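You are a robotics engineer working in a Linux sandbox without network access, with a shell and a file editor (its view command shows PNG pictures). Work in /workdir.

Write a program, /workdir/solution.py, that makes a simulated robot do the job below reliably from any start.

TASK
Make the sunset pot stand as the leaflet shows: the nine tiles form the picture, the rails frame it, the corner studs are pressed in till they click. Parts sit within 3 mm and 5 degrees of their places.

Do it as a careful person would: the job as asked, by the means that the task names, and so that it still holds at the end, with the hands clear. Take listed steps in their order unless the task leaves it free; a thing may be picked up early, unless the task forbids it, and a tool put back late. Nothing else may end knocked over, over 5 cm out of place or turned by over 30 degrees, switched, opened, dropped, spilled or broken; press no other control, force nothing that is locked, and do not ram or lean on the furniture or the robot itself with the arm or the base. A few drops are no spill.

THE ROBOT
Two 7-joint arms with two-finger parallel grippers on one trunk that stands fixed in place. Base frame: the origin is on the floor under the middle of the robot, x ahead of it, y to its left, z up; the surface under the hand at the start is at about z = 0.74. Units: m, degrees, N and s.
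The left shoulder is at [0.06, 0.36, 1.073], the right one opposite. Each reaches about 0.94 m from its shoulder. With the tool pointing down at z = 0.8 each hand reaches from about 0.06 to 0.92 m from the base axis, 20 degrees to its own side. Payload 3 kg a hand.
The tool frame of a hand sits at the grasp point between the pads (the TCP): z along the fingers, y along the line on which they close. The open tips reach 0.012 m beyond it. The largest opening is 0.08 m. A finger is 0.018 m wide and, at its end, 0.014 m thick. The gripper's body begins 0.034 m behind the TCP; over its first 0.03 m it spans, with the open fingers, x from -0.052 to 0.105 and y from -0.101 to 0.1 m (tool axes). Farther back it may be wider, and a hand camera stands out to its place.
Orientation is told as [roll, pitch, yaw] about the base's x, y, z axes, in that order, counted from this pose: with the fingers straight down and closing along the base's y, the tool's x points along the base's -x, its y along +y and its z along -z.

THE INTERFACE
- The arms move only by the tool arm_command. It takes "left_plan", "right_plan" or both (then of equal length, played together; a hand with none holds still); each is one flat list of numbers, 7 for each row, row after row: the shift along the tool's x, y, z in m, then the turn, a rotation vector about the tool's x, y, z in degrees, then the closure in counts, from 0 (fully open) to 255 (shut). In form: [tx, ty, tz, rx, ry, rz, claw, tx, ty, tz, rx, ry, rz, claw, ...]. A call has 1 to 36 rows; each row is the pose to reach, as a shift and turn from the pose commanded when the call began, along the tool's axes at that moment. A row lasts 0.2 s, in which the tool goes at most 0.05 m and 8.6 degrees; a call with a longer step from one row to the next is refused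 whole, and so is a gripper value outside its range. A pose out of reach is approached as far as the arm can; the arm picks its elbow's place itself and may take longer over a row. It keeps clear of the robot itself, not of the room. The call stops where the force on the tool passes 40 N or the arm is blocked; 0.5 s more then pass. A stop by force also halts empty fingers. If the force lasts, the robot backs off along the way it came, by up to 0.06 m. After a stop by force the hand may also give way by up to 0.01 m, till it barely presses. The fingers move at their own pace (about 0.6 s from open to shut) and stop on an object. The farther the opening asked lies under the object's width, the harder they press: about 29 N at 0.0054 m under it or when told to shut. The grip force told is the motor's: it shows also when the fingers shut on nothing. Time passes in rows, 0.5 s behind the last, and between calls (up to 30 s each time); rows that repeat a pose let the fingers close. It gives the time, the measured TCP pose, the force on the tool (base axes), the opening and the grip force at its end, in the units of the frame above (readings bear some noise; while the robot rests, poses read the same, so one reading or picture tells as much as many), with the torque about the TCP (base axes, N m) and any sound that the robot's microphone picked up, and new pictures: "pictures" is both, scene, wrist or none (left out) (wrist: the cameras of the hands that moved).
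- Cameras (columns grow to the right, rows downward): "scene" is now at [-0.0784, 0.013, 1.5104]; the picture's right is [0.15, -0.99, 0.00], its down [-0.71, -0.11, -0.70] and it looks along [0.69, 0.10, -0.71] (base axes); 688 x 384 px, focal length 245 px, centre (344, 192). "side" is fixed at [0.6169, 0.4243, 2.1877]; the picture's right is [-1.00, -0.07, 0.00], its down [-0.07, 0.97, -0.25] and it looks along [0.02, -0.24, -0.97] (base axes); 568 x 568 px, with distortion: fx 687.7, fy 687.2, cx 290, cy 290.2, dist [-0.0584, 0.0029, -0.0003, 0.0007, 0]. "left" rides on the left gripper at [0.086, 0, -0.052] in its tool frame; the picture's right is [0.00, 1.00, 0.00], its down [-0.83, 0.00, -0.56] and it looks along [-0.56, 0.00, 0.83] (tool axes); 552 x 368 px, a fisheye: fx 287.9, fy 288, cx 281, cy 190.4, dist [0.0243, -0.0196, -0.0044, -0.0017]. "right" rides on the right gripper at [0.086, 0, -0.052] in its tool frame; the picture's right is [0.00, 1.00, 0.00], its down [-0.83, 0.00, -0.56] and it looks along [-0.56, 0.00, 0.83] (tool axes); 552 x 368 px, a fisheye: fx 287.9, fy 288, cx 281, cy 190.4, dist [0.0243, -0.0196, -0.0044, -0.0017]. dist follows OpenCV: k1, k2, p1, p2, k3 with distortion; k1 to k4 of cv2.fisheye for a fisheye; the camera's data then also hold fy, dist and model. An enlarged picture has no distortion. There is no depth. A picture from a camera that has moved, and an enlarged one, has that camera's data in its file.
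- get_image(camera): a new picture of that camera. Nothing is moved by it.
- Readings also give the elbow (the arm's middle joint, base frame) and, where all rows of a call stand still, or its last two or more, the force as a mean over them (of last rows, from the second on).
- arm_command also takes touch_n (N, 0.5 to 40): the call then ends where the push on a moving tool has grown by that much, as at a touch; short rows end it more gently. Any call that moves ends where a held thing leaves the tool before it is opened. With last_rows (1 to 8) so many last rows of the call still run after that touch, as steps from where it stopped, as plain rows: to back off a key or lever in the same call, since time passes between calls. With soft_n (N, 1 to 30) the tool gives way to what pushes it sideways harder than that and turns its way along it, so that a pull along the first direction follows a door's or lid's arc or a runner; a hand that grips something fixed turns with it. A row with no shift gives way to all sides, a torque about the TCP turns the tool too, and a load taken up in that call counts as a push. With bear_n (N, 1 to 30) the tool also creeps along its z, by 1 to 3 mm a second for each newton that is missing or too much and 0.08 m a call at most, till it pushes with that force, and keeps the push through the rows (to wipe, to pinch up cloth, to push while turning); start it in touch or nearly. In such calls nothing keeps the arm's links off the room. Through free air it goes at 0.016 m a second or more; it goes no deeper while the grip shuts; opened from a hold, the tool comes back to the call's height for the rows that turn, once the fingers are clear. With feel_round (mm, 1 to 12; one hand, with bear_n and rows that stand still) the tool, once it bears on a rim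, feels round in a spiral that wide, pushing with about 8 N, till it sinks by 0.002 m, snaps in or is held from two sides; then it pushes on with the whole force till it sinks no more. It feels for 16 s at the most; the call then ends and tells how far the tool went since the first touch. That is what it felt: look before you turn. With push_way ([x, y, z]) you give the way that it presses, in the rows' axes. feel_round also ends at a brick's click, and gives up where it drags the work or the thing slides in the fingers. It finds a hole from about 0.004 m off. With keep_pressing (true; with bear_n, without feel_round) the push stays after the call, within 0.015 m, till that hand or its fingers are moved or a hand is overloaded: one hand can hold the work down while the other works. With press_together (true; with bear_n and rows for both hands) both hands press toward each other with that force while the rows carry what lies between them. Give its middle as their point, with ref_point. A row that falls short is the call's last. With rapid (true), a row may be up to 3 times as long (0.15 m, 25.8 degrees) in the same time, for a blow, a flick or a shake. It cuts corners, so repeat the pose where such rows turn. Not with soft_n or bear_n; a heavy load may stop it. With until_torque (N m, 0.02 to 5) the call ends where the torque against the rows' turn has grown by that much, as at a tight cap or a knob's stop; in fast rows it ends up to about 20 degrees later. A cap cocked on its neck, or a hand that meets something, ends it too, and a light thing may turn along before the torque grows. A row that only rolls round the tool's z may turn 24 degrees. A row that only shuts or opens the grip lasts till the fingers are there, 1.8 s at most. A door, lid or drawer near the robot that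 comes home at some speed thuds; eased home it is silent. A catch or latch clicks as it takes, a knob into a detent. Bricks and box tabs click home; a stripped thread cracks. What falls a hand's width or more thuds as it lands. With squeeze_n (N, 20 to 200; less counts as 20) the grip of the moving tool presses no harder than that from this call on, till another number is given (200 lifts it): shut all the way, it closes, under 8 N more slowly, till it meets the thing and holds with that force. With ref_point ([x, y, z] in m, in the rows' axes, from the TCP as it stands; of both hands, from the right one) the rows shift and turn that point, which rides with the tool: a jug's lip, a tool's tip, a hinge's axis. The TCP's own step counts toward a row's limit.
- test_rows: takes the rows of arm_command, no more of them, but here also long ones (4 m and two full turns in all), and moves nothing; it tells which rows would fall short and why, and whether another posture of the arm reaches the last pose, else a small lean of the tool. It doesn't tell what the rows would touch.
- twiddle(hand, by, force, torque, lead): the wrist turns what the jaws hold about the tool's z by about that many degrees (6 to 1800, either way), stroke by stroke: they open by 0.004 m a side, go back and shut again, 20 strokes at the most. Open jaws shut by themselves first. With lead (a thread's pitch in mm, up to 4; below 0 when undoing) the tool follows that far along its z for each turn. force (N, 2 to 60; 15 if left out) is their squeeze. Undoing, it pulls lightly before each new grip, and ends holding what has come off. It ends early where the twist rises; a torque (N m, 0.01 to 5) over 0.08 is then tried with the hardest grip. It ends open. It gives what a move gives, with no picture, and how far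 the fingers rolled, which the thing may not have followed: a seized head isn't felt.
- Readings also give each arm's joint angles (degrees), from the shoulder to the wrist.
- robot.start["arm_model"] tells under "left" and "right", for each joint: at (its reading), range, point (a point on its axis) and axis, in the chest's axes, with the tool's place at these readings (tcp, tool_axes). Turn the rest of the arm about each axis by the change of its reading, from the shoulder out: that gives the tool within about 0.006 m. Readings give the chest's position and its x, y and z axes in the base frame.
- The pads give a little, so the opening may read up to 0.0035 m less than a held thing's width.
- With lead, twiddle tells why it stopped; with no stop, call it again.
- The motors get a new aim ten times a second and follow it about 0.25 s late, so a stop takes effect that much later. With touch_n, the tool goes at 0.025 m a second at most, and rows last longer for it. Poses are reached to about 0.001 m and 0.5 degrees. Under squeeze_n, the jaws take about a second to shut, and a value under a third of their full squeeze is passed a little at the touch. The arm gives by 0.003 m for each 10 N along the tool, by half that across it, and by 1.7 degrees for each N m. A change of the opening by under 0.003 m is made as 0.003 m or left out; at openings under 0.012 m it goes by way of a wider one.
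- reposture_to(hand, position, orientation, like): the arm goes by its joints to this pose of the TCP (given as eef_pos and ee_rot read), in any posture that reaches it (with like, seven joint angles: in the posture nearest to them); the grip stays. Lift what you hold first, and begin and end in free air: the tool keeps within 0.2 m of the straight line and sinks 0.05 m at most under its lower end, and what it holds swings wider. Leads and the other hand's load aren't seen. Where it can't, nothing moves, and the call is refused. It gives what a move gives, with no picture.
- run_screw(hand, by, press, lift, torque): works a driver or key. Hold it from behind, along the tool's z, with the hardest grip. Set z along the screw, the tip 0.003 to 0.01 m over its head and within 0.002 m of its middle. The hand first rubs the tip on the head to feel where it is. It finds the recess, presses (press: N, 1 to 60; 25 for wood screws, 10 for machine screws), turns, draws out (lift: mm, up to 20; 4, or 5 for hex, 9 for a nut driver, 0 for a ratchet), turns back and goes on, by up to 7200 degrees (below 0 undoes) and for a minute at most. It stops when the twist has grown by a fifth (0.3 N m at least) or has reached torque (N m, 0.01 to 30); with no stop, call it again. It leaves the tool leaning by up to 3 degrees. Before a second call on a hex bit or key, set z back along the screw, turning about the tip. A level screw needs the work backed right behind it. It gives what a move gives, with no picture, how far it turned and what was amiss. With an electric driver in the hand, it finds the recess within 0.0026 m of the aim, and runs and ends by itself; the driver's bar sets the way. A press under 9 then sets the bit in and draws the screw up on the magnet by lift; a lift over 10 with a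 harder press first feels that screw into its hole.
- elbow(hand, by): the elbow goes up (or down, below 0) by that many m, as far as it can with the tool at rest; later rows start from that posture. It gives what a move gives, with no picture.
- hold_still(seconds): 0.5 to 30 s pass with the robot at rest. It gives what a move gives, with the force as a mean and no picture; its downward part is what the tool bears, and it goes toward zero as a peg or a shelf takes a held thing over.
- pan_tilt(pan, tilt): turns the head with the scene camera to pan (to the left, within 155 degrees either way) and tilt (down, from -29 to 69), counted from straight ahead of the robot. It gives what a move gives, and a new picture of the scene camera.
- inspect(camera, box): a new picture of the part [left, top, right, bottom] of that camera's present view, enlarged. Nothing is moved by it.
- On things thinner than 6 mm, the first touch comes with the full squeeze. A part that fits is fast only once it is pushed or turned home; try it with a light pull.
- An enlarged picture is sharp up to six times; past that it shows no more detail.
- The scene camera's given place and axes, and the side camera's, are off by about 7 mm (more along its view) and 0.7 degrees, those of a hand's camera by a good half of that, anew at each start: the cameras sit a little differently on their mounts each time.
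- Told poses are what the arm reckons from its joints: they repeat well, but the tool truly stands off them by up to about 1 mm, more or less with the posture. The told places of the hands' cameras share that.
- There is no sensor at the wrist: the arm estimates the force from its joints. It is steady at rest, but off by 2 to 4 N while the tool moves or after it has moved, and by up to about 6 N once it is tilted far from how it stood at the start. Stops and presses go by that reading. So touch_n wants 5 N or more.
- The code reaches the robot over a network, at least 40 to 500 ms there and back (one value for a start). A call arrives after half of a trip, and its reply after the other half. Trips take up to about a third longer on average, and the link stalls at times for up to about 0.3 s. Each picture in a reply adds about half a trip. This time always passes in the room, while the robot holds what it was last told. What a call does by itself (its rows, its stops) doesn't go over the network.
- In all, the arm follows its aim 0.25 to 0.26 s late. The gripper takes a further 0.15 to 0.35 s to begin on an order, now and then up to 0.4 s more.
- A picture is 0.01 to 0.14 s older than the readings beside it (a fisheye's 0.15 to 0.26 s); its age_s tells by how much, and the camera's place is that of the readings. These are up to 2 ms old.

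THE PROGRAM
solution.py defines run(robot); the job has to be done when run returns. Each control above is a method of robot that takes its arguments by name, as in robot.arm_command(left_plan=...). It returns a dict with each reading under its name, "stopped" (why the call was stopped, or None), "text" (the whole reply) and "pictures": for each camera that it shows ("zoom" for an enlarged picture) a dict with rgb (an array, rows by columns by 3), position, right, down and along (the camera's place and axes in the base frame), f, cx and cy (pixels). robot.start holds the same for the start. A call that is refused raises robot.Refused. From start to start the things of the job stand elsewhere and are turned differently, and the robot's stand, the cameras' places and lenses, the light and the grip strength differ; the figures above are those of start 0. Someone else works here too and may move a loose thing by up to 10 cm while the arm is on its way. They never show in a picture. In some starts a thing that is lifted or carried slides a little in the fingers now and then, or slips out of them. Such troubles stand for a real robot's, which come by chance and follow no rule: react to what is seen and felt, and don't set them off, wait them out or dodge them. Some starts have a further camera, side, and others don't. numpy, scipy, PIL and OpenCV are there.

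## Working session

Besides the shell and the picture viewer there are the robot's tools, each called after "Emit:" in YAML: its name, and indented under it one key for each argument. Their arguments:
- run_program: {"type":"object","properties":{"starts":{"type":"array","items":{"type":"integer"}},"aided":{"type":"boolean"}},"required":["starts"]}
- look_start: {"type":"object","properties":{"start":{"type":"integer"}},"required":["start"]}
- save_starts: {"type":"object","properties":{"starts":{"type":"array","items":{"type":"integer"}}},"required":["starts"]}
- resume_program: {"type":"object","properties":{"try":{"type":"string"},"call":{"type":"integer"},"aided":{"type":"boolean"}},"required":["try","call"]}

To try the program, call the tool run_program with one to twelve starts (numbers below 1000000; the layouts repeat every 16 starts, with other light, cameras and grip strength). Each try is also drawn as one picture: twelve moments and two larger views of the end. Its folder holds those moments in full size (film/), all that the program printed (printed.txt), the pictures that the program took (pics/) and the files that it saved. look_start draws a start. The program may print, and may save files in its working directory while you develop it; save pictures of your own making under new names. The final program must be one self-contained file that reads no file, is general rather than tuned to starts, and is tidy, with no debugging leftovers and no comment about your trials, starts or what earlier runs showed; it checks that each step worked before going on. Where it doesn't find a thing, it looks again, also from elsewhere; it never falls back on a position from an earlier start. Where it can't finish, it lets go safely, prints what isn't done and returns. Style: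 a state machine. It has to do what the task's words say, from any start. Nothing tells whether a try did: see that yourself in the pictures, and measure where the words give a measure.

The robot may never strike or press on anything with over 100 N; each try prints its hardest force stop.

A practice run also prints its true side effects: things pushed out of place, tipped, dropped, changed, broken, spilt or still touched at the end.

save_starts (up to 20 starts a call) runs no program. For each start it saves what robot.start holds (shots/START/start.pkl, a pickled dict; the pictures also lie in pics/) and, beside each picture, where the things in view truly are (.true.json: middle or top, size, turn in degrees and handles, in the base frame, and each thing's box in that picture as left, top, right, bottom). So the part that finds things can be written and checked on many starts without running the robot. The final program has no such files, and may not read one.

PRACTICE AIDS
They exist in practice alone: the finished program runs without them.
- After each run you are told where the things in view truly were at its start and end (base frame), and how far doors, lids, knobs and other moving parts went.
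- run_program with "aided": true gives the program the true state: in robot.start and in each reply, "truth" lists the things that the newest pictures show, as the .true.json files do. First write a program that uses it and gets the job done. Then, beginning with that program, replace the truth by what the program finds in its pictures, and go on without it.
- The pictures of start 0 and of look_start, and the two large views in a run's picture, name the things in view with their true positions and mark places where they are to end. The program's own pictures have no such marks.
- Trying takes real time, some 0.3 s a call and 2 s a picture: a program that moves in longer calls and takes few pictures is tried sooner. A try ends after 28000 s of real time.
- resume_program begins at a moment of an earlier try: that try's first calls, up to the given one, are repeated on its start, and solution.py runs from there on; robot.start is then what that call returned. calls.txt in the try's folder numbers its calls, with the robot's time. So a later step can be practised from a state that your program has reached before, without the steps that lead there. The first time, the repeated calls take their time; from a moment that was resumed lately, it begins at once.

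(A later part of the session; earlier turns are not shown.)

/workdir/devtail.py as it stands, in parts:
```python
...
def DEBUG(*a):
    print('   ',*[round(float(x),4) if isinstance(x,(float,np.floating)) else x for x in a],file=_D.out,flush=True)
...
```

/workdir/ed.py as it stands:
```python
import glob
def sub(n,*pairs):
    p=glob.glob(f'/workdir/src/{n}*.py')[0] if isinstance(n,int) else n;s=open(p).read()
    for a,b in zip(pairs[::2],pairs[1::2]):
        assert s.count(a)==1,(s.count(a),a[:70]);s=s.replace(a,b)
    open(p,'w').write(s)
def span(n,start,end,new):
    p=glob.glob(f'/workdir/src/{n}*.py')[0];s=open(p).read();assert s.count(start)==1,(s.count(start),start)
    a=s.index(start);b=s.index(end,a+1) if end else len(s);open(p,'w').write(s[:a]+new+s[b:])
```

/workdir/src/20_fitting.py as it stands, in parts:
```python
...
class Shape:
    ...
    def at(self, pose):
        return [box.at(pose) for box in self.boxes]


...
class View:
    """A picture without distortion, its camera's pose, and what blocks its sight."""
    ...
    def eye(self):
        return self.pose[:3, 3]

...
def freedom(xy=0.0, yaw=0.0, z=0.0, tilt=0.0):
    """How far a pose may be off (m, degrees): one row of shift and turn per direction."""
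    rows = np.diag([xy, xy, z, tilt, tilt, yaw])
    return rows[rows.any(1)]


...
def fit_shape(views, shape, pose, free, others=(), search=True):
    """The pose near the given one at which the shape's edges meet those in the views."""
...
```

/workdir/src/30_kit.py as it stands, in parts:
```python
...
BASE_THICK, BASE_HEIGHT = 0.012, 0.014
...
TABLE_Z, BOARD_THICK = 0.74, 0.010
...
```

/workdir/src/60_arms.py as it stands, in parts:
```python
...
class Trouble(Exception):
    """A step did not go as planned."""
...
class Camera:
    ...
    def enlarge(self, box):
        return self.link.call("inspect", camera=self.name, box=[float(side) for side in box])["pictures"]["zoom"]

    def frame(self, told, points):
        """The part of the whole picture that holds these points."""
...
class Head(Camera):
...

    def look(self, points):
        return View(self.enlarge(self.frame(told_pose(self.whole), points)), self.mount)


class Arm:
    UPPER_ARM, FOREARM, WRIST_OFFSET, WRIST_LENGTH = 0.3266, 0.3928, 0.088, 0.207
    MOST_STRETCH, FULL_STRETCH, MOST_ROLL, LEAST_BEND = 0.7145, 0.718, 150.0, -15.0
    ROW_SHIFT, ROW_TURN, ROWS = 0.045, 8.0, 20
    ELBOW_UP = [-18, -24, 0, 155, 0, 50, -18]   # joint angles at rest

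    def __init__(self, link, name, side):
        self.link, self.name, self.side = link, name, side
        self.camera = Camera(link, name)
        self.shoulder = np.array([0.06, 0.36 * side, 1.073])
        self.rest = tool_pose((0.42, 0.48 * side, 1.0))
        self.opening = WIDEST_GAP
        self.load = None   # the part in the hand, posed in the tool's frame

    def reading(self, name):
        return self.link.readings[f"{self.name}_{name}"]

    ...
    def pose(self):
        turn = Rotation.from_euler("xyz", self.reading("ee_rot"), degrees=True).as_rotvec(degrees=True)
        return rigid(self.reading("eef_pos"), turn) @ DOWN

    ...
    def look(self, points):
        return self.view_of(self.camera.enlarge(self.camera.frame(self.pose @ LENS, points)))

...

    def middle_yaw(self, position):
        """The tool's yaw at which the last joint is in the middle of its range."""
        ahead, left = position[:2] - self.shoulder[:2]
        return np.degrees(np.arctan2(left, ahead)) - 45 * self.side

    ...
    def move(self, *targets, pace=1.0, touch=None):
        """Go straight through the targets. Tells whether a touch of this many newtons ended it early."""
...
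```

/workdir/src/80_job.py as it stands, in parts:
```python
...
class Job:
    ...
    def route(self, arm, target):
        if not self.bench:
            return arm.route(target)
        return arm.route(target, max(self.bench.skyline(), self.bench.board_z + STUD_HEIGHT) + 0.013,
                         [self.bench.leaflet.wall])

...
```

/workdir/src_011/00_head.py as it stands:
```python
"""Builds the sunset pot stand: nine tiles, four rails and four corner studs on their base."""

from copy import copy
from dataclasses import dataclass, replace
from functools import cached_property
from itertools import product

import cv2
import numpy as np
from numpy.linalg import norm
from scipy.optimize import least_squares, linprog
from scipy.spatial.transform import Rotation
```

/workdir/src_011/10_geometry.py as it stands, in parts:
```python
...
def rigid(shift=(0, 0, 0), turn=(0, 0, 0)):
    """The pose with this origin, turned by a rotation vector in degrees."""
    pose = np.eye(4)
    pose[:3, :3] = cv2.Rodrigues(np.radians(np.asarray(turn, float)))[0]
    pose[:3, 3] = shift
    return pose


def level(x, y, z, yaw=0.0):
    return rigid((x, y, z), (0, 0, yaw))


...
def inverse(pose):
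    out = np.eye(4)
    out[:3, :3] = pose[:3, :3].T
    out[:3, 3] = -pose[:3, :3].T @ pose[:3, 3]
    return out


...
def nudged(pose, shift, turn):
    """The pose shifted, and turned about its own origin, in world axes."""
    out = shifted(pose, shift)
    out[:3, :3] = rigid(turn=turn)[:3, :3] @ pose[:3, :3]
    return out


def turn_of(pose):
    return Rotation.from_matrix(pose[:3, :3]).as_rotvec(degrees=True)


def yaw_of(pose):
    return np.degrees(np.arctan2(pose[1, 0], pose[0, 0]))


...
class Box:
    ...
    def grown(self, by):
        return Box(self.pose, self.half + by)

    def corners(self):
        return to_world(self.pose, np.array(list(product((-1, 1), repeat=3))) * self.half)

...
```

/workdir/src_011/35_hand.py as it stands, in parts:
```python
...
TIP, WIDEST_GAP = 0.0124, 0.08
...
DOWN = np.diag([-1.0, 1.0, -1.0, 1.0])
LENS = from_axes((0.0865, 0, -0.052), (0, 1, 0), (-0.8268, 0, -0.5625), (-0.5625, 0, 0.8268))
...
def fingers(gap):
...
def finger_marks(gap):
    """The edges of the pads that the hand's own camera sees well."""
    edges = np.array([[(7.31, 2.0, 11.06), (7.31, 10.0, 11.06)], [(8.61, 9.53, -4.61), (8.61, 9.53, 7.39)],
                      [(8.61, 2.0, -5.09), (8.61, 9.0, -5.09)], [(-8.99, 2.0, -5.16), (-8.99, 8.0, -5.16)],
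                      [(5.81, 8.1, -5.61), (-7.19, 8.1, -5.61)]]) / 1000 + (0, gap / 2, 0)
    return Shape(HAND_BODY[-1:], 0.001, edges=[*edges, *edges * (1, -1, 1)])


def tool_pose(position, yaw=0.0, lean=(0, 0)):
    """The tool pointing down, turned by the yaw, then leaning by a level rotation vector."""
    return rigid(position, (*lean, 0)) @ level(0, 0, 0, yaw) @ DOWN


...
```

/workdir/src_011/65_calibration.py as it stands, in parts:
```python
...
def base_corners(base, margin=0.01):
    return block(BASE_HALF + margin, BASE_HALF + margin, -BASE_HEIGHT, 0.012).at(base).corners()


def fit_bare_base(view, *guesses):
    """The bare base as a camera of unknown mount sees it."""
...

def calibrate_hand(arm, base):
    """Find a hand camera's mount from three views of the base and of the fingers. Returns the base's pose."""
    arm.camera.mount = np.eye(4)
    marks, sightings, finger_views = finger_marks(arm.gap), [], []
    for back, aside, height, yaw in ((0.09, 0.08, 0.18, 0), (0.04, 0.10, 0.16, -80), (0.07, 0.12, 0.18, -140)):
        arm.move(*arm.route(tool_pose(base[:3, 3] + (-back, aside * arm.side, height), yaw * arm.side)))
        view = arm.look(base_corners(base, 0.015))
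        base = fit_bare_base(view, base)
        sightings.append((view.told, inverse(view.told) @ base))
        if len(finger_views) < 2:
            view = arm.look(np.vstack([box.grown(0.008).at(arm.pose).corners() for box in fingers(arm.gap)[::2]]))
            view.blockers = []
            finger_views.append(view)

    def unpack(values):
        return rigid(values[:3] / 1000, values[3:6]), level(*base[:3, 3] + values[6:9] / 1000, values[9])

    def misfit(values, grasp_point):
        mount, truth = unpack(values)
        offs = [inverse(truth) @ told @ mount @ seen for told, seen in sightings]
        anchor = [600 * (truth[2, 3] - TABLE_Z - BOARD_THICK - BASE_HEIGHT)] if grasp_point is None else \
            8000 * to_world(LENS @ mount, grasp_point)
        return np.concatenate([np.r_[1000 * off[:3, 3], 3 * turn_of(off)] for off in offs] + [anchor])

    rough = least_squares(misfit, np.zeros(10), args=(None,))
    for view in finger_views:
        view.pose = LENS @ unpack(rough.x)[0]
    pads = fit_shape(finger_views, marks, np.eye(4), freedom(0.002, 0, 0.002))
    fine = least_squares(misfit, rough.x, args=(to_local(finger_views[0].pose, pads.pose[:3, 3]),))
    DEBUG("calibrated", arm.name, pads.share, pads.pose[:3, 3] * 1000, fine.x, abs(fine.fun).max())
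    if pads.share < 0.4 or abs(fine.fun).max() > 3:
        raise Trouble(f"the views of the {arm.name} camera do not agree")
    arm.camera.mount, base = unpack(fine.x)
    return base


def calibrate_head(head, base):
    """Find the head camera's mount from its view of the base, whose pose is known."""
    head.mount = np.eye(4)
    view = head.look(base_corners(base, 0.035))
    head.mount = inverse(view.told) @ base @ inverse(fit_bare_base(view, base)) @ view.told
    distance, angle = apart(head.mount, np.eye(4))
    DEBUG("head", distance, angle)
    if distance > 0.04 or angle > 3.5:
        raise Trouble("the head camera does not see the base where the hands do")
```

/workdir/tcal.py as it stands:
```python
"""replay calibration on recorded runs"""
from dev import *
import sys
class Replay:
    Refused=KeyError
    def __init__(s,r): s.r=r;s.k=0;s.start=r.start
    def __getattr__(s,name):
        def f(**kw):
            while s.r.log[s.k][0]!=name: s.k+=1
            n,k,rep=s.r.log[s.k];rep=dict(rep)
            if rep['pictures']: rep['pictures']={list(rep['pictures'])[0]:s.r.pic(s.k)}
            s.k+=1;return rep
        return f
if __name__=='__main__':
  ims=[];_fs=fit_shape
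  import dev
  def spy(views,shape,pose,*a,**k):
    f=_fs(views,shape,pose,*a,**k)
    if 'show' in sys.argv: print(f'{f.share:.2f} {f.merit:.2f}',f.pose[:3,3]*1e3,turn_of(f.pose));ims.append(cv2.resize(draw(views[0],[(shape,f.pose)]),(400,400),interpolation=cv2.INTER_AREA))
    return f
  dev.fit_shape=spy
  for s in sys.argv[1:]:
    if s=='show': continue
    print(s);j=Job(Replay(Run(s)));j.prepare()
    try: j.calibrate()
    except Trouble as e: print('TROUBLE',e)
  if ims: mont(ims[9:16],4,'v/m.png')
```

```bash
cd /workdir && python3 - <<'E'
from ed import *
sub(60,'''        self.opening = WIDEST_GAP
        self.load = None ''','''        self.skew = np.zeros(3)   # how the tool truly leans, from how it is told to
        self.opening = WIDEST_GAP
        self.load = None ''',
'''        return rigid(self.reading("eef_pos"), turn) @ DOWN''','''        return nudged(rigid(self.reading("eef_pos"), turn) @ DOWN, 0, self.skew)''')
span(60,'''    def look(self, points):
        return self.view_of''','    def middle_yaw','''    def look(self, points):
        view = View(self.camera.enlarge(self.camera.frame(self.pose @ LENS, points)))
        tool = nudged(view.told @ inverse(LENS), 0, self.skew)
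        tool[:3, 3] = self.reading("eef_pos")
        view.pose = tool @ LENS @ self.camera.mount
        view.blockers = [box.grown(0.001).at(tool) for box in fingers(self.gap)]
        return view

''')
span(65,'def calibrate_hand','def calibrate_head','''def calibrate_hand(arm, base):
    """Find a hand camera's mount from three views of the base and of the fingers. Returns the base's pose."""
    arm.camera.mount, arm.skew = np.eye(4), np.zeros(3)
    sightings, finger_views = [], []
    for back, aside, height, yaw in ((0.09, 0.08, 0.18, 0), (0.04, 0.10, 0.16, -80), (0.07, 0.12, 0.18, -140)):
        arm.move(*arm.route(tool_pose(base[:3, 3] + (-back, aside * arm.side, height), yaw * arm.side)))
        view = arm.look(base_corners(base, 0.015))
        base = fit_bare_base(view, base)
        sightings.append((view.pose @ inverse(LENS), inverse(view.pose) @ base))
        if len(finger_views) < 2:
            view = arm.look(np.vstack([box.grown(0.008).at(arm.pose).corners() for box in fingers(arm.gap)[::2]]))
            view.blockers = []
            finger_views.append(view)

    def unpack(values):
        mount, truth = rigid(values[:3] / 1000, values[3:6]), level(*base[:3, 3] + values[6:9] / 1000, values[9])
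        return mount, truth, np.r_[values[10:], 0]

    def misfit(values, pads):
        mount, truth, skew = unpack(values)
        offs = [inverse(truth) @ nudged(tool, 0, skew) @ LENS @ mount @ seen for tool, seen in sightings]
        if pads is None:
            anchors = 600 * (truth[2, 3] - TABLE_Z - BOARD_THICK - BASE_HEIGHT), yaw_of(LENS @ mount @ inverse(LENS))
        else:
            anchors = *(8000 * (LENS @ mount @ pads)[:3, 3]), 3 * yaw_of(LENS @ mount @ pads)
        return np.concatenate([np.r_[1000 * off[:3, 3], 3 * turn_of(off)] for off in offs] + [anchors, skew])

    rough = least_squares(misfit, np.zeros(12), args=(None,))
    for view in finger_views:
        view.pose = LENS @ unpack(rough.x)[0]
    fit = fit_shape(finger_views, finger_marks(arm.gap), np.eye(4), freedom(0.0012, 0.5, 0.0012))
    fine = least_squares(misfit, rough.x, args=(inverse(finger_views[0].pose) @ fit.pose,))
    DEBUG("calibrated", arm.name, fit.share, fit.pose[:3, 3] * 1000, yaw_of(fit.pose), fine.x[:6], fine.x[9:], abs(fine.fun).max())
    if fit.share < 0.5 or abs(fine.fun).max() > 1.5:
        raise Trouble(f"the views of the {arm.name} camera do not agree")
    arm.camera.mount, base, arm.skew = unpack(fine.x)
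    return base


''')
E
python3 tcal.py '009*' 011_start0 012_start0 011_start2 011_start20 012_start20 011_start23 012_start23 012_start33 | grep -v head | sed -E 's/([0-9]\.[0-9][0-9])[0-9]+/\1/g; s/ +/ /g; s/calibrated//'
```

```text
009*
  left 0.90 [ 0.09 -0.04 0.12] 0.01 [ 2.13 1.39 3.94 -0.14 0.08 -0.00] [0.02 0.05 0.13] 0.34
  right 0.95 [-0.24 -0.22 0.70] 0.05 [ 2.28 -0.45 5.65 0.37 0.18 0.18] [-0.10 -0.03 0.08] 0.26
 home [790.50 100.75 764.11] [790.08 100.20 764.71]
011_start0
  left 0.91 [-0.02 0.02 -0.71] 0.30 [ 0.13 2.80 -1.42 -0.10 0.16 -0.59] [ 0.05 0.02 -0.03] 0.16
  right 0.95 [-0.1 0.05 -0.17] 0.04 [-0.17 -0.51 1.91 0.16 0.60 0.13] [-0.24 0.00 -0.11] 0.14
 home [789.80 50.40 763.29] [790.06 48.78 763.82]
012_start0
  left 0.92 [ 0.01 0.03 -0.64] 0.37 [ 0.12 2.83 -1.44 -0.08 0.16 -0.58] [ 0.05 -0.00 -0.04] 0.12
  right 0.95 [ 0.1 0.03 -0.14] 0.01 [-0.13 -0.47 1.89 0.19 0.59 0.14] [-0.26 0.02 -0.12] 0.22
 home [789.72 50.31 763.36] [790.01 48.99 763.85]
011_start2
  left 0.90 [-0.20 0.00 0.15] -0.01 [ 2.11 3.25 -9.65 0.14 0.10 -0.00] [0.05 0.00 0.06] 0.40
  right 0.95 [ 0.05 -0.16 0.17] 0.05 [-0.00 -4.93 -0.64 -0.14 -0.02 -0.21] [-0.04 0.03 0.05] 0.16
 home [790.56 -49.66 764.15] [790.17 -50.00 764.17]
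011_start20
  left 0.92 [-0.07 0.20 -0.58] -0.14 [-4.05 -2.09 -0.42 0.33 0.14 -0.04 ] [ 0.03 0.11 -0.12] 0.29
  right 0.96 [ 0.23 -0.09 -0.43] 0.04 [-2.56 -2.40 1.61 0.25 -0.11 -0.01] [ 0.01 0.11 -0.04 ] 0.24
 home [789.72 99.51 763.42] [789.82 100.27 763.55]
012_start20
  left 0.92 [-0.20 0.10 -0.32] -0.00 [-4.08 -2.10 -0.41 0.32 0.14 -0.04] [ 0.03 0.10 -0.11] 0.15
  right 0.96 [ 0.00 -0.19 -0.42] -0.02 [-2.41 -2.46 1.64 0.21 -0.18 0.00] [-0.03 0.09 0.00] 0.20
 home [789.62 99.47 763.68] [789.92 100.10 763.57]
011_start23
  left 0.90 [0.10 0.00 0.10] 0.17 [-3.37 -0.73 0.94 0.17 0.49 0.24] [-0.02 -0.03 -0.05] 0.20
  right 0.89 [-0.06 -0.19 -0.20] -0.03 [ 0.97 4.75 0.07 0.15 -0.46 -0.23 ] [-0.05 0.00 -0.00] 0.19
 home [790.01 99.80 764.10] [789.94 99.86 763.79]
012_start23
  left 0.90 [ 0.14 -0.00 0.16 ] 0.16 [-3.46 -0.71 0.94 0.17 0.52 0.22] [ 0.00 -0.03 -0.03] 0.15
  right 0.88 [-0.11 -0.28 -0.18] -0.03 [ 1.04 4.74 0.08 0.14 -0.50 -0.21] [-0.08 0.01 0.00] 0.17
 home [790.11 99.86 764.15] [789.97 99.84 763.82]
012_start33
  left 0.92 [-0.25 0.22 -0.51 ] 0.08 [ 4.72 -0.48 -2.50 -0.28 0.06 0.01] [ 0.11 0.08 -0.04] 0.18
  right 0.96 [-0.29 -0.48 -2.01] 0.20 [ 2.92 -3.35 -2.83 -0.30 0.03 0.07 ] [-0.07 0.36 0.03] 0.62
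 home [790.33 150.12 763.49] [790.30 148.44 761.98]
```

```bash
cd /workdir && ls && wc -l src/* && cat src/00_head.py src/10_geometry.py src/20_fitting.py
```

```text
bad.py
build.py
cal0.py
cal1.py
cal2.py
cal3.py
dev.py
devtail.py
dims.py
e1.py
e2.py
e3.py
e4.py
e5.py
ed.py
fing.pkl
head.py
lay.py
lg.sh
lib0.py
lib1.py
mont.py
pics
runs
shots
solution.py
src
src_011
start0
t1.py
t2.py
t3.py
t4.py
t5.py
tcal.py
tchk.py
tf2.sh
tfind.py
tplan.py
truth.py
v
    14 src/00_head.py
   160 src/10_geometry.py
   204 src/20_fitting.py
    89 src/30_kit.py
    83 src/35_hand.py
   250 src/40_finding.py
   257 src/50_bench.py
   211 src/60_arms.py
    68 src/65_calibration.py
   268 src/70_planning.py
   469 src/80_job.py
  2073 total
"""Builds the sunset pot stand: nine tiles, four rails and four corner studs on their base."""

from contextlib import suppress
from copy import copy
from dataclasses import dataclass, replace
from functools import cached_property
from itertools import product

import cv2
import numpy as np
from numpy.linalg import norm
from scipy.optimize import least_squares, linprog
from scipy.spatial.transform import Rotation


# --------------------------------------------------------------------------
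# Rigid poses (4 x 4 matrices) and boxes
# --------------------------------------------------------------------------

def rigid(shift=(0, 0, 0), turn=(0, 0, 0)):
    """The pose with this origin, turned by a rotation vector in degrees."""
    pose = np.eye(4)
    pose[:3, :3] = cv2.Rodrigues(np.radians(np.asarray(turn, float)))[0]
    pose[:3, 3] = shift
    return pose


def level(x, y, z, yaw=0.0):
    return rigid((x, y, z), (0, 0, yaw))


def from_axes(origin, x, y, z):
    u, _, vt = np.linalg.svd(np.array([x, y, z], float).T)
    pose = rigid(origin)
    pose[:3, :3] = u @ vt
    return pose


def inverse(pose):
    out = np.eye(4)
    out[:3, :3] = pose[:3, :3].T
    out[:3, 3] = -pose[:3, :3].T @ pose[:3, 3]
    return out


def to_world(pose, points):
    return np.asarray(points, float) @ pose[:3, :3].T + pose[:3, 3]


def to_local(pose, points):
    return (np.asarray(points, float) - pose[:3, 3]) @ pose[:3, :3]


def shifted(pose, shift):
    out = pose.copy()
    out[:3, 3] += shift
    return out


def raised(pose, height):
    return shifted(pose, (0, 0, height))


def nudged(pose, shift, turn):
    """The pose shifted, and turned about its own origin, in world axes."""
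    out = shifted(pose, shift)
    out[:3, :3] = rigid(turn=turn)[:3, :3] @ pose[:3, :3]
    return out


def turn_of(pose):
    return Rotation.from_matrix(pose[:3, :3]).as_rotvec(degrees=True)


def yaw_of(pose):
    return np.degrees(np.arctan2(pose[1, 0], pose[0, 0]))


def tilt_of(pose):
    return np.degrees(np.arccos(np.clip(pose[2, 2], -1, 1)))


def wrap(angle, period=360.0):
    return (angle + period / 2) % period - period / 2


def unit(vector):
    return vector / (norm(vector, axis=-1, keepdims=True) + 1e-12)


def apart(a, b):
    """Distance and angle between two poses."""
    return norm(a[:3, 3] - b[:3, 3]), norm(turn_of(inverse(a) @ b))


def slide(a, b):
    """The level motion that takes the pose a over the pose b."""
    return level(*b[:2, 3], 0, yaw_of(b)) @ inverse(level(*a[:2, 3], 0, yaw_of(a)))


def between(a, b, share):
    pose = a @ rigid(turn=share * turn_of(inverse(a) @ b))
    pose[:3, 3] = a[:3, 3] + share * (b[:3, 3] - a[:3, 3])
    return pose


class Box:
    def __init__(self, pose, half):
        self.pose, self.half = pose, np.asarray(half, float)

    @staticmethod
    def spanning(x, y, z):
        low, high = np.sort([x, y, z]).T
        return Box(rigid((low + high) / 2), (high - low) / 2)

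    def at(self, pose):
        return Box(pose @ self.pose, self.half)

    def grown(self, by):
        return Box(self.pose, self.half + by)

    def corners(self):
        return to_world(self.pose, np.array(list(product((-1, 1), repeat=3))) * self.half)

    def edges(self):
        corners = self.corners()
        return [(corners[i], corners[i | bit]) for i in range(8) for bit in (1, 2, 4) if not i & bit]

    def distance(self, points):
        """Signed distance of points from the box."""
        out = abs(to_local(self.pose, points)) - self.half
        return norm(np.maximum(out, 0), axis=-1) + np.minimum(out.max(-1), 0)

    def hides(self, eye, points):
        """Which of the points lie in or behind the box, seen from the eye."""
        start = to_local(self.pose, eye)
        ray = to_local(self.pose, points) - start + 1e-12
        a, b = (-self.half - start) / ray, (self.half - start) / ray
        enter, leave = np.minimum(a, b).max(-1), np.maximum(a, b).min(-1)
        return (enter < leave) & (enter < 1) & (leave > 0)


def hidden(boxes, eye, points):
    out = np.zeros(len(points), bool)
    for box in boxes:
        out |= box.hides(eye, points)
    return out


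def clearance(boxes, points):
    return min((box.distance(points).min() for box in boxes), default=1.0)


def separation(first, second):
    """A lower bound on the gap between two lists of boxes; below 0 where they overlap."""
    if not first or not second:
        return 1.0
    a, b = (np.array([box.pose for box in boxes]) for boxes in (first, second))
    half_a, half_b = (np.array([box.half for box in boxes])[..., None] for boxes in (first, second))
    i, j = np.indices((len(a), len(b))).reshape(2, -1)
    back = a[i, :3, :3].swapaxes(1, 2)
    turn, shift = back @ b[j, :3, :3], back @ (b[j, :3, 3:] - a[i, :3, 3:])

    def widest_gap(axes, pairs):
        gaps = abs(axes @ shift[pairs]) - abs(axes) @ half_a[i[pairs]] - abs(axes @ turn[pairs]) @ half_b[j[pairs]]
        return np.where(norm(axes, axis=2) > 0.5, gaps[..., 0], -1).max(1)

    own = np.broadcast_to(np.eye(3), turn.shape)
    gap = widest_gap(np.hstack([own, turn.swapaxes(1, 2)]), slice(None))
    close = gap < 0.008
    if close.any():
        skew = unit(np.cross(own[close, :, None], turn.swapaxes(1, 2)[close, None]).reshape(-1, 9, 3))
        gap[close] = np.maximum(gap[close], widest_gap(skew, close))
    return gap.min()


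# --------------------------------------------------------------------------
# Fitting known shapes to the edges in enlarged pictures
# --------------------------------------------------------------------------

class Shape:
    """A solid made of boxes, with sample points along its edges."""

    def __init__(self, boxes, spacing, radii=None, edges=None, most_per_edge=99):
        """The edges are the given sharp ones, or else those of the boxes, rounded by the radii."""
        self.boxes = boxes
        self.corners = np.vstack([box.corners() for box in boxes])
        if edges:
            edges = [(a, b, np.zeros((2, 3))) for a, b in edges]
        else:
            edges = [(a, b, radius * np.diag(np.sign(a - box.pose[:3, 3]))[np.isclose(a, b)])
                     for box, radius in zip(boxes, radii or [0] * len(boxes)) for a, b in box.edges()]
        samples = []
        for a, b, bevel in edges:
            count = min(max(1, round(norm(b - a) / spacing)), most_per_edge)
            samples += [(a + (k + 0.5) / count * (b - a), unit(b - a), bevel) for k in range(count)]
        self.points, self.directions, self.bevels = map(np.array, zip(*samples))

    def outline(self, pose, view):
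        """Where the sample points appear in a view, and which of them show no edge there."""
        sight = to_local(pose, view.eye) - self.points
        facing = (self.bevels @ sight[..., None])[..., 0]
        crease = (facing > 0).all(1)
        bulge = unit(np.where(crease[:, None], 1.0, abs(facing[:, ::-1])))
        points = to_world(pose, self.points + ((bulge - 1)[..., None] * self.bevels).sum(1))
        soft = crease & (norm(self.bevels[:, 0], axis=1) * view.f > 4.5 * norm(sight, axis=1))
        core = [box.grown(-0.0004) for box in self.at(pose)]
        return points, soft | hidden(core, view.eye, to_world(pose, self.points))

    def at(self, pose):
        return [box.at(pose) for box in self.boxes]


def told_pose(picture):
    return from_axes(*(picture[key] for key in ("position", "right", "down", "along")))


class View:
    """A picture without distortion, its camera's pose, and what blocks its sight."""

    def __init__(self, picture, mount=np.eye(4), blockers=()):
        self.rgb = picture["rgb"]
        self.image = cv2.GaussianBlur(self.rgb.astype(np.float32), (0, 0), 0.7)
        self.told = told_pose(picture)
        self.pose = self.told @ mount
        self.f = picture["f"]
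        self.centre = np.array([picture["cx"], picture["cy"]]) - 0.5
        self.size = np.array(self.rgb.shape[1::-1])
        self.blockers = list(blockers)

    @property
    def eye(self):
        return self.pose[:3, 3]

    def within(self, frame):
        """The same view, told in the axes of this frame."""
        view, back = copy(self), inverse(frame)
        view.pose, view.blockers = back @ self.pose, [box.at(back) for box in self.blockers]
        return view

    def project(self, points):
        local = to_local(self.pose, points)
        return local[..., :2] / np.maximum(local[..., 2:], 1e-4) * self.f + self.centre

    def on_level(self, pixels, z):
        """Where the rays through these pixels meet the height z."""
        flat = (np.asarray(pixels, float) - self.centre) / self.f
        rays = np.concatenate([flat, np.ones_like(flat[..., :1])], -1) @ self.pose[:3, :3].T
        return self.eye + rays * (z - self.eye[2]) / rays[..., 2:]

    def holds(self, pixels, margin=4):
        return ((pixels > margin) & (pixels < self.size - 1 - margin)).all(-1)

    def sample(self, pixels, image=None):
        pixels = np.asarray(pixels, np.float32)
        return cv2.remap(self.image if image is None else image, pixels[..., 0], pixels[..., 1],
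                         cv2.INTER_LINEAR, borderMode=cv2.BORDER_REPLICATE)


def freedom(xy=0.0, yaw=0.0, z=0.0, tilt=0.0):
    """How far a pose may be off (m, degrees): one row of shift and turn per direction."""
    rows = np.diag([xy, xy, z, tilt, tilt, yaw])
    return rows[rows.any(1)]


class EdgeScan:
    """The contrast across the visible edges of a shape in one view, by pixel offset."""
    STEP = 0.5

    def __init__(self, view, shape, pose, free, others, reach=None):
        points, behind = shape.outline(pose, view)
        seen = view.holds(view.project(points)) & ~behind & ~hidden([*others, *view.blockers], view.eye, points)
        self.count = seen.sum()
        if not self.count:
            return
        points, self.axes = points[seen], abs(shape.directions[seen]).argmax(1)
        self.pixels = view.project(points)
        along = unit(view.project(points + 1e-4 * shape.directions[seen] @ pose[:3, :3].T) - self.pixels)
        across = along[:, ::-1] * (1, -1)
        moves = free[:, None, :3] + np.cross(np.radians(free[:, None, 3:]), points - pose[:3, 3])
        self.slope = ((view.project(points + 0.01 * moves) - self.pixels) * across).sum(-1).T / 0.01
        reach = reach or min(np.ceil(3 * norm(self.slope, axis=1).max()) + 3, 150)
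        offsets = np.arange(-reach - self.STEP, reach + 1.5 * self.STEP, self.STEP)
        line = self.pixels[:, None] + offsets[:, None] * across[:, None]
        strips = [view.sample(line + k * along[:, None]) for k in (-2.4, -1.2, 0, 1.2, 2.4)]
        colour = np.mean(strips, 0)
        self.offsets = offsets[1:-1]
        self.contrast = norm(colour[:, 2:] - colour[:, :-2], axis=2)
        self.askew = norm(strips[-1] + strips[-2] - strips[0] - strips[1], axis=2)[:, 1:-1] / 7.2
        low = np.roll(self.contrast, 1, 1), np.roll(self.contrast, -1, 1)
        crest = (self.contrast >= low[0]) & (self.contrast > low[1])
        crest[:, [0, -1]] = False
        strength = np.maximum(self.contrast - 1.5 * self.askew - 1.0, 0)
        self.merit = crest * strength / (strength + 8)
        bend = np.minimum(low[0] - 2 * self.contrast + low[1], -1e-6)
        self.crests = self.offsets + 0.5 * self.STEP * (low[0] - low[1]) / bend

    def nearest(self, width):
        """Offset and merit of the best crest near each sample."""
        best = (self.merit * np.exp(-0.5 * (self.offsets / width) ** 2)).argmax(1)
        rows = np.arange(self.count)
        return np.clip(self.crests[rows, best], -99, 99), self.merit[rows, best]

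    def support(self, steps, width):
        """The summed merit that the edges would meet after each of these steps."""
        spread = width / self.STEP
        field = np.zeros_like(self.merit)
        for k in range(-int(2 * spread), int(2 * spread) + 1):
            np.maximum(field, np.roll(self.merit, k, 1) * np.float32(np.exp(-0.5 * (k / spread) ** 2)), out=field)
        field[:, [0, -1]] = 0
        index = np.rint((steps @ self.slope.T - self.offsets[0]) / self.STEP).astype(int)
        return field[np.arange(self.count), np.clip(index, 0, len(self.offsets) - 1)].sum(1)


@dataclass
class Fit:
    pose: np.ndarray
    share: float = 0.0     # of the visible edge samples, those that lie on an edge of the picture
    weakest: float = 0.0   # the same for the edges along x or along y, whichever fit worse
    merit: float = 0.0     # the share, weighted by the edges' contrast
    count: int = 0         # visible edge samples

    def passes(self, share):
        return self.share > share and self.weakest > 0.7 * share


def scan_views(views, *arguments):
    return [scan for scan in (EdgeScan(view, *arguments) for view in views) if scan.count]


def search_step(scans, size):
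    """The step within the freedom that lays most edges on contrast, by a narrowing random search."""
    random = np.random.default_rng(0)
    steps = np.vstack([np.zeros(size), random.normal(size=(2500, size))])
    scale = np.maximum(np.sqrt(np.mean(np.vstack([scan.slope for scan in scans]) ** 2, 0)), 1e-6)
    width = np.clip(0.25 * scale.max(), 1.5, 6)
    for width in np.geomspace(width, 0.8, 6):
        score = sum(scan.support(steps, width) for scan in scans) * (1 - 0.008 * (steps ** 2).sum(1))
        best = steps[np.argsort(-score)[:30]]
        jitter = random.normal(size=(900, size)) * np.minimum(0.6 * width / scale, 0.5)
        steps = np.vstack([best, np.repeat(best, 30, 0) + jitter])
    return best[0]


def fit_shape(views, shape, pose, free, others=(), search=True):
    """The pose near the given one at which the shape's edges meet those in the views."""
    gone = np.zeros(len(free))
    for width in [None] * search + [2.0, 1.5, 1.0, 1.0]:
        scans = scan_views(views, shape, pose, free, others, width and 2 * width + 1)
        if sum(scan.count for scan in scans) < 10:
            return Fit(pose)
        if width is None:
            step = search_step(scans, len(free))
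        else:
            offset, merit = np.hstack([scan.nearest(width) for scan in scans])
            slope = np.vstack([scan.slope for scan in scans])
            step = np.zeros(len(free))
            for _ in range(4):
                weight = 2 * merit / (1 + ((offset - slope @ step) / (0.6 * width)) ** 2)
                step = np.linalg.solve(slope.T * weight @ slope + np.eye(len(free)), slope.T * weight @ offset - gone)
        gone += step
        pose = nudged(pose, *np.split(step @ free, 2))
    merit *= abs(offset - slope @ step) < 1.0
    met, axes = merit > 0.2, np.concatenate([scan.axes for scan in scans])
    weakest = min((met[axes == axis].mean() for axis in (0, 1) if np.sum(axes == axis) > 5), default=0.0)
    return Fit(pose, met.mean(), weakest, merit.mean(), len(met))


def best_fit(view, shape, pose, freedoms, others=()):
    """The fit within the first and narrowest freedom, unless a wider one gives a clearly better fit."""
    best = None
    for free in freedoms:
        fit = fit_shape([view], shape, pose, free, others)
        best = fit if not best or fit.merit > best.merit + 0.06 else best
        if best.passes(0.88):
            break
    DEBUG_FIT(view, shape, pose, best)
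    return best
```

```bash
cd /workdir && cat src/30_kit.py src/35_hand.py
```

```text
# --------------------------------------------------------------------------
# The kit and the hand, in metres
# --------------------------------------------------------------------------

def block(half_x, half_y, low, high):
    return Box.spanning((-half_x, half_x), (-half_y, half_y), (low, high))


def square_edges(half, z):
    corners = [np.array([a * half, b * half, z]) for a, b in ((1, 1), (-1, 1), (-1, -1), (1, -1))]
    return list(zip(corners, corners[1:] + corners[:1]))


QUARTER_TURNS = [level(0, 0, 0, yaw) for yaw in (0, 90, 180, 270)]

# The base has its origin on the bed that takes the tiles; a groove and a rim run round the bed.
BASE_HALF, RIM_INNER, BED_HALF = 0.103, 0.0965, 0.0795
GROOVE_DEPTH, GROOVE_MIDDLE = 0.004, 0.088
BASE_THICK, BASE_HEIGHT = 0.012, 0.014
BASE = Shape(
    [block(BASE_HALF, BASE_HALF, -BASE_THICK, -GROOVE_DEPTH), block(BED_HALF, BED_HALF, -BASE_THICK, 0)]
    + [Box.spanning((RIM_INNER, BASE_HALF), (-BASE_HALF, BASE_HALF), (-BASE_THICK, 0)).at(turn)
       for turn in QUARTER_TURNS],
    0.005,
    edges=square_edges(BASE_HALF, 0) + square_edges(RIM_INNER, 0) + square_edges(BED_HALF, 0)
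    + square_edges(BASE_HALF, -BASE_THICK) + square_edges(RIM_INNER, -GROOVE_DEPTH)
    + square_edges(BED_HALF, -GROOVE_DEPTH))

TABLE_Z, BOARD_THICK = 0.74, 0.010
LEAFLET_LEAN = 25.0
BOARD_HALF = np.array([0.165, 0.40])
BOARD = Shape([block(*BOARD_HALF, -BOARD_THICK, 0)], 0.012, radii=(0.001,))

# Parts have their origin in the middle. A tile's x points to the picture's top, its y to the left.
TILE_HALF, TILE_THICK, TILE_PITCH = 0.026, 0.010, 0.053
RAIL_HALF, RAIL_HALF_LENGTH = 0.008, 0.0785
CAP_HALF, CAP_THICK, STEM_HALF, STUD_HEIGHT = 0.013, 0.009, 0.008, 0.0255
STUD_LEAN = 72.0   # tilt of a stud that lies on its side
TILE = Shape([block(TILE_HALF, TILE_HALF, -0.002, TILE_THICK / 2), block(0.0256, 0.0256, -TILE_THICK / 2, -0.002)],
             0.003, radii=(0.0005, 0.0009))
RAIL = Shape([block(RAIL_HALF_LENGTH, RAIL_HALF, -RAIL_HALF, RAIL_HALF)], 0.002, radii=(0.0007,),
             most_per_edge=32)
STUD = Shape([block(CAP_HALF, CAP_HALF, STUD_HEIGHT / 2 - CAP_THICK, STUD_HEIGHT / 2),
              block(STEM_HALF, STEM_HALF, -STUD_HEIGHT / 2, STUD_HEIGHT / 2 - CAP_THICK)],
             0.002, radii=(0.002, 0.0011))


@dataclass(eq=False)
class Kind:
    name: str
    shape: Shape
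    count: int
    width: float       # between the fingers
    tolerance: tuple   # shifts and turns by which such a part may be off its place
    alike: list        # the turns that leave it looking the same

    @property
    def half(self):
        return self.shape.corners.max(0)


TILES = Kind("tile", TILE, 9, 2 * TILE_HALF, (0.0023, 0.0023, 0.003, 6.0, 6.0, 3.0), [np.eye(4)])
RAILS = Kind("rail", RAIL, 4, 2 * RAIL_HALF, (0.0028, 0.003, 0.003, 10.0, 2.5, 2.0), QUARTER_TURNS[::2])
STUDS = Kind("stud", STUD, 4, 2 * CAP_HALF, (0.0025, 0.0025, 0.0035, 6.0, 6.0, 6.0), QUARTER_TURNS)
KINDS = (TILES, RAILS, STUDS)


@dataclass(eq=False)
class Part:
    kind: Kind
    pose: np.ndarray
    face: int = None   # for a tile, its place in the picture, row by row
    quality: float = 0.0

    @property
    def boxes(self):
        return self.kind.shape.at(self.pose)

    @property
    def middle(self):
        return self.pose[:3, 3]

    def surroundings(self, margin):
        return np.vstack([box.grown(margin).corners() for box in self.boxes])

    def at(self, frame):
        return replace(self, pose=frame @ self.pose)


@dataclass(eq=False)
class Place:
    """Where a part belongs, in the base's frame."""
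    kind: Kind
    pose: np.ndarray
    face: int = None

    @property
    def outward(self):
        return np.sign(np.round(self.pose[:3, 3], 3)) * (1, 1, 0)

    @property
    def rank(self):
        """Places are filled by rank: in the leaflet's steps, and the tiles from the middle outward."""
        return KINDS.index(self.kind), np.count_nonzero(self.outward)

    def takes(self, part):
        return part.kind is self.kind and part.face == self.face

    def seat(self, pose):
        """Of the poses in which a part fills this place, the one nearest to the given pose."""
        return min((self.pose @ alike for alike in self.kind.alike), key=lambda seat: apart(seat, pose)[1])

    def filled_by(self, pose):
        off = inverse(self.seat(pose)) @ pose
        return (abs(np.r_[off[:3, 3], turn_of(off)]) < self.kind.tolerance).all()

    def __str__(self):
        ahead, left = self.outward[:2].astype(int)
        words = [("", "far", "near")[ahead], ("", "left", "right")[left]]
        return f"the {' '.join(filter(None, words)) or 'middle'} {self.kind.name}"


PLACES = (
    [Place(TILES, level((1 - face // 3) * TILE_PITCH, (1 - face % 3) * TILE_PITCH, TILE_THICK / 2), face)
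     for face in (4, 1, 5, 7, 3, 2, 8, 0, 6)]
    + [Place(RAILS, turn @ level(0, GROOVE_MIDDLE, RAIL_HALF - GROOVE_DEPTH)) for turn in QUARTER_TURNS]
    + [Place(STUDS, turn @ level(GROOVE_MIDDLE, GROOVE_MIDDLE, STUD_HEIGHT / 2 - GROOVE_DEPTH))
       for turn in QUARTER_TURNS])

# The hand, in the tool's frame.
TIP, WIDEST_GAP = 0.0124, 0.08
PAD_HALF, FINGER_THICK = 0.009, 0.014
DOWN = np.diag([-1.0, 1.0, -1.0, 1.0])
LENS = from_axes((0.0865, 0, -0.052), (0, 1, 0), (-0.8268, 0, -0.5625), (-0.5625, 0, 0.8268))
HAND_BODY = [Box.spanning((-0.02, 0.02), (-0.102, 0.102), (-0.065, -0.034)),
             Box.spanning((-0.032, 0.032), (-0.104, 0.104), (-0.11, -0.065)),
             Box.spanning((-0.054, 0), (-0.024, 0.024), (-0.11, -0.041)),
             Box.spanning((0, 0.117), (-0.02, 0.02), (-0.11, -0.044)),
             Box.spanning((-0.05, 0.05), (-0.05, 0.095), (-0.26, -0.107))]


def fingers(gap):
    boxes = []
    for side in (1, -1):
        pad, shank = side * (gap / 2 + np.array([(0, FINGER_THICK), (0.008, 0.027)]))
        boxes += [Box.spanning((-PAD_HALF, PAD_HALF), pad, (-0.006, TIP)),
                  Box.spanning((-0.0105, 0.0105), shank, (-0.034, -0.006))]
    return boxes


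def hand_boxes(tool, gap):
    return [box.at(tool) for box in fingers(gap) + HAND_BODY]


def finger_marks(gap):
    """The edges of the pads that the hand's own camera sees well."""
    edges = np.array([[(7.31, 2.0, 11.06), (7.31, 10.0, 11.06)], [(8.61, 9.53, -4.61), (8.61, 9.53, 7.39)],
                      [(8.61, 2.0, -5.09), (8.61, 9.0, -5.09)], [(-8.99, 2.0, -5.16), (-8.99, 8.0, -5.16)],
                      [(5.81, 8.1, -5.61), (-7.19, 8.1, -5.61)]]) / 1000 + (0, gap / 2, 0)
    return Shape(HAND_BODY[-1:], 0.001, edges=[*edges, *edges * (1, -1, 1)])


def tool_pose(position, yaw=0.0, lean=(0, 0)):
    """The tool pointing down, turned by the yaw, then leaning by a level rotation vector."""
    return rigid(position, (*lean, 0)) @ level(0, 0, 0, yaw) @ DOWN


def lean_of(tool):
    axis = np.array([tool[1, 2], -tool[0, 2]])
    return unit(axis) * np.degrees(np.arctan2(norm(axis), -tool[2, 2]))
```

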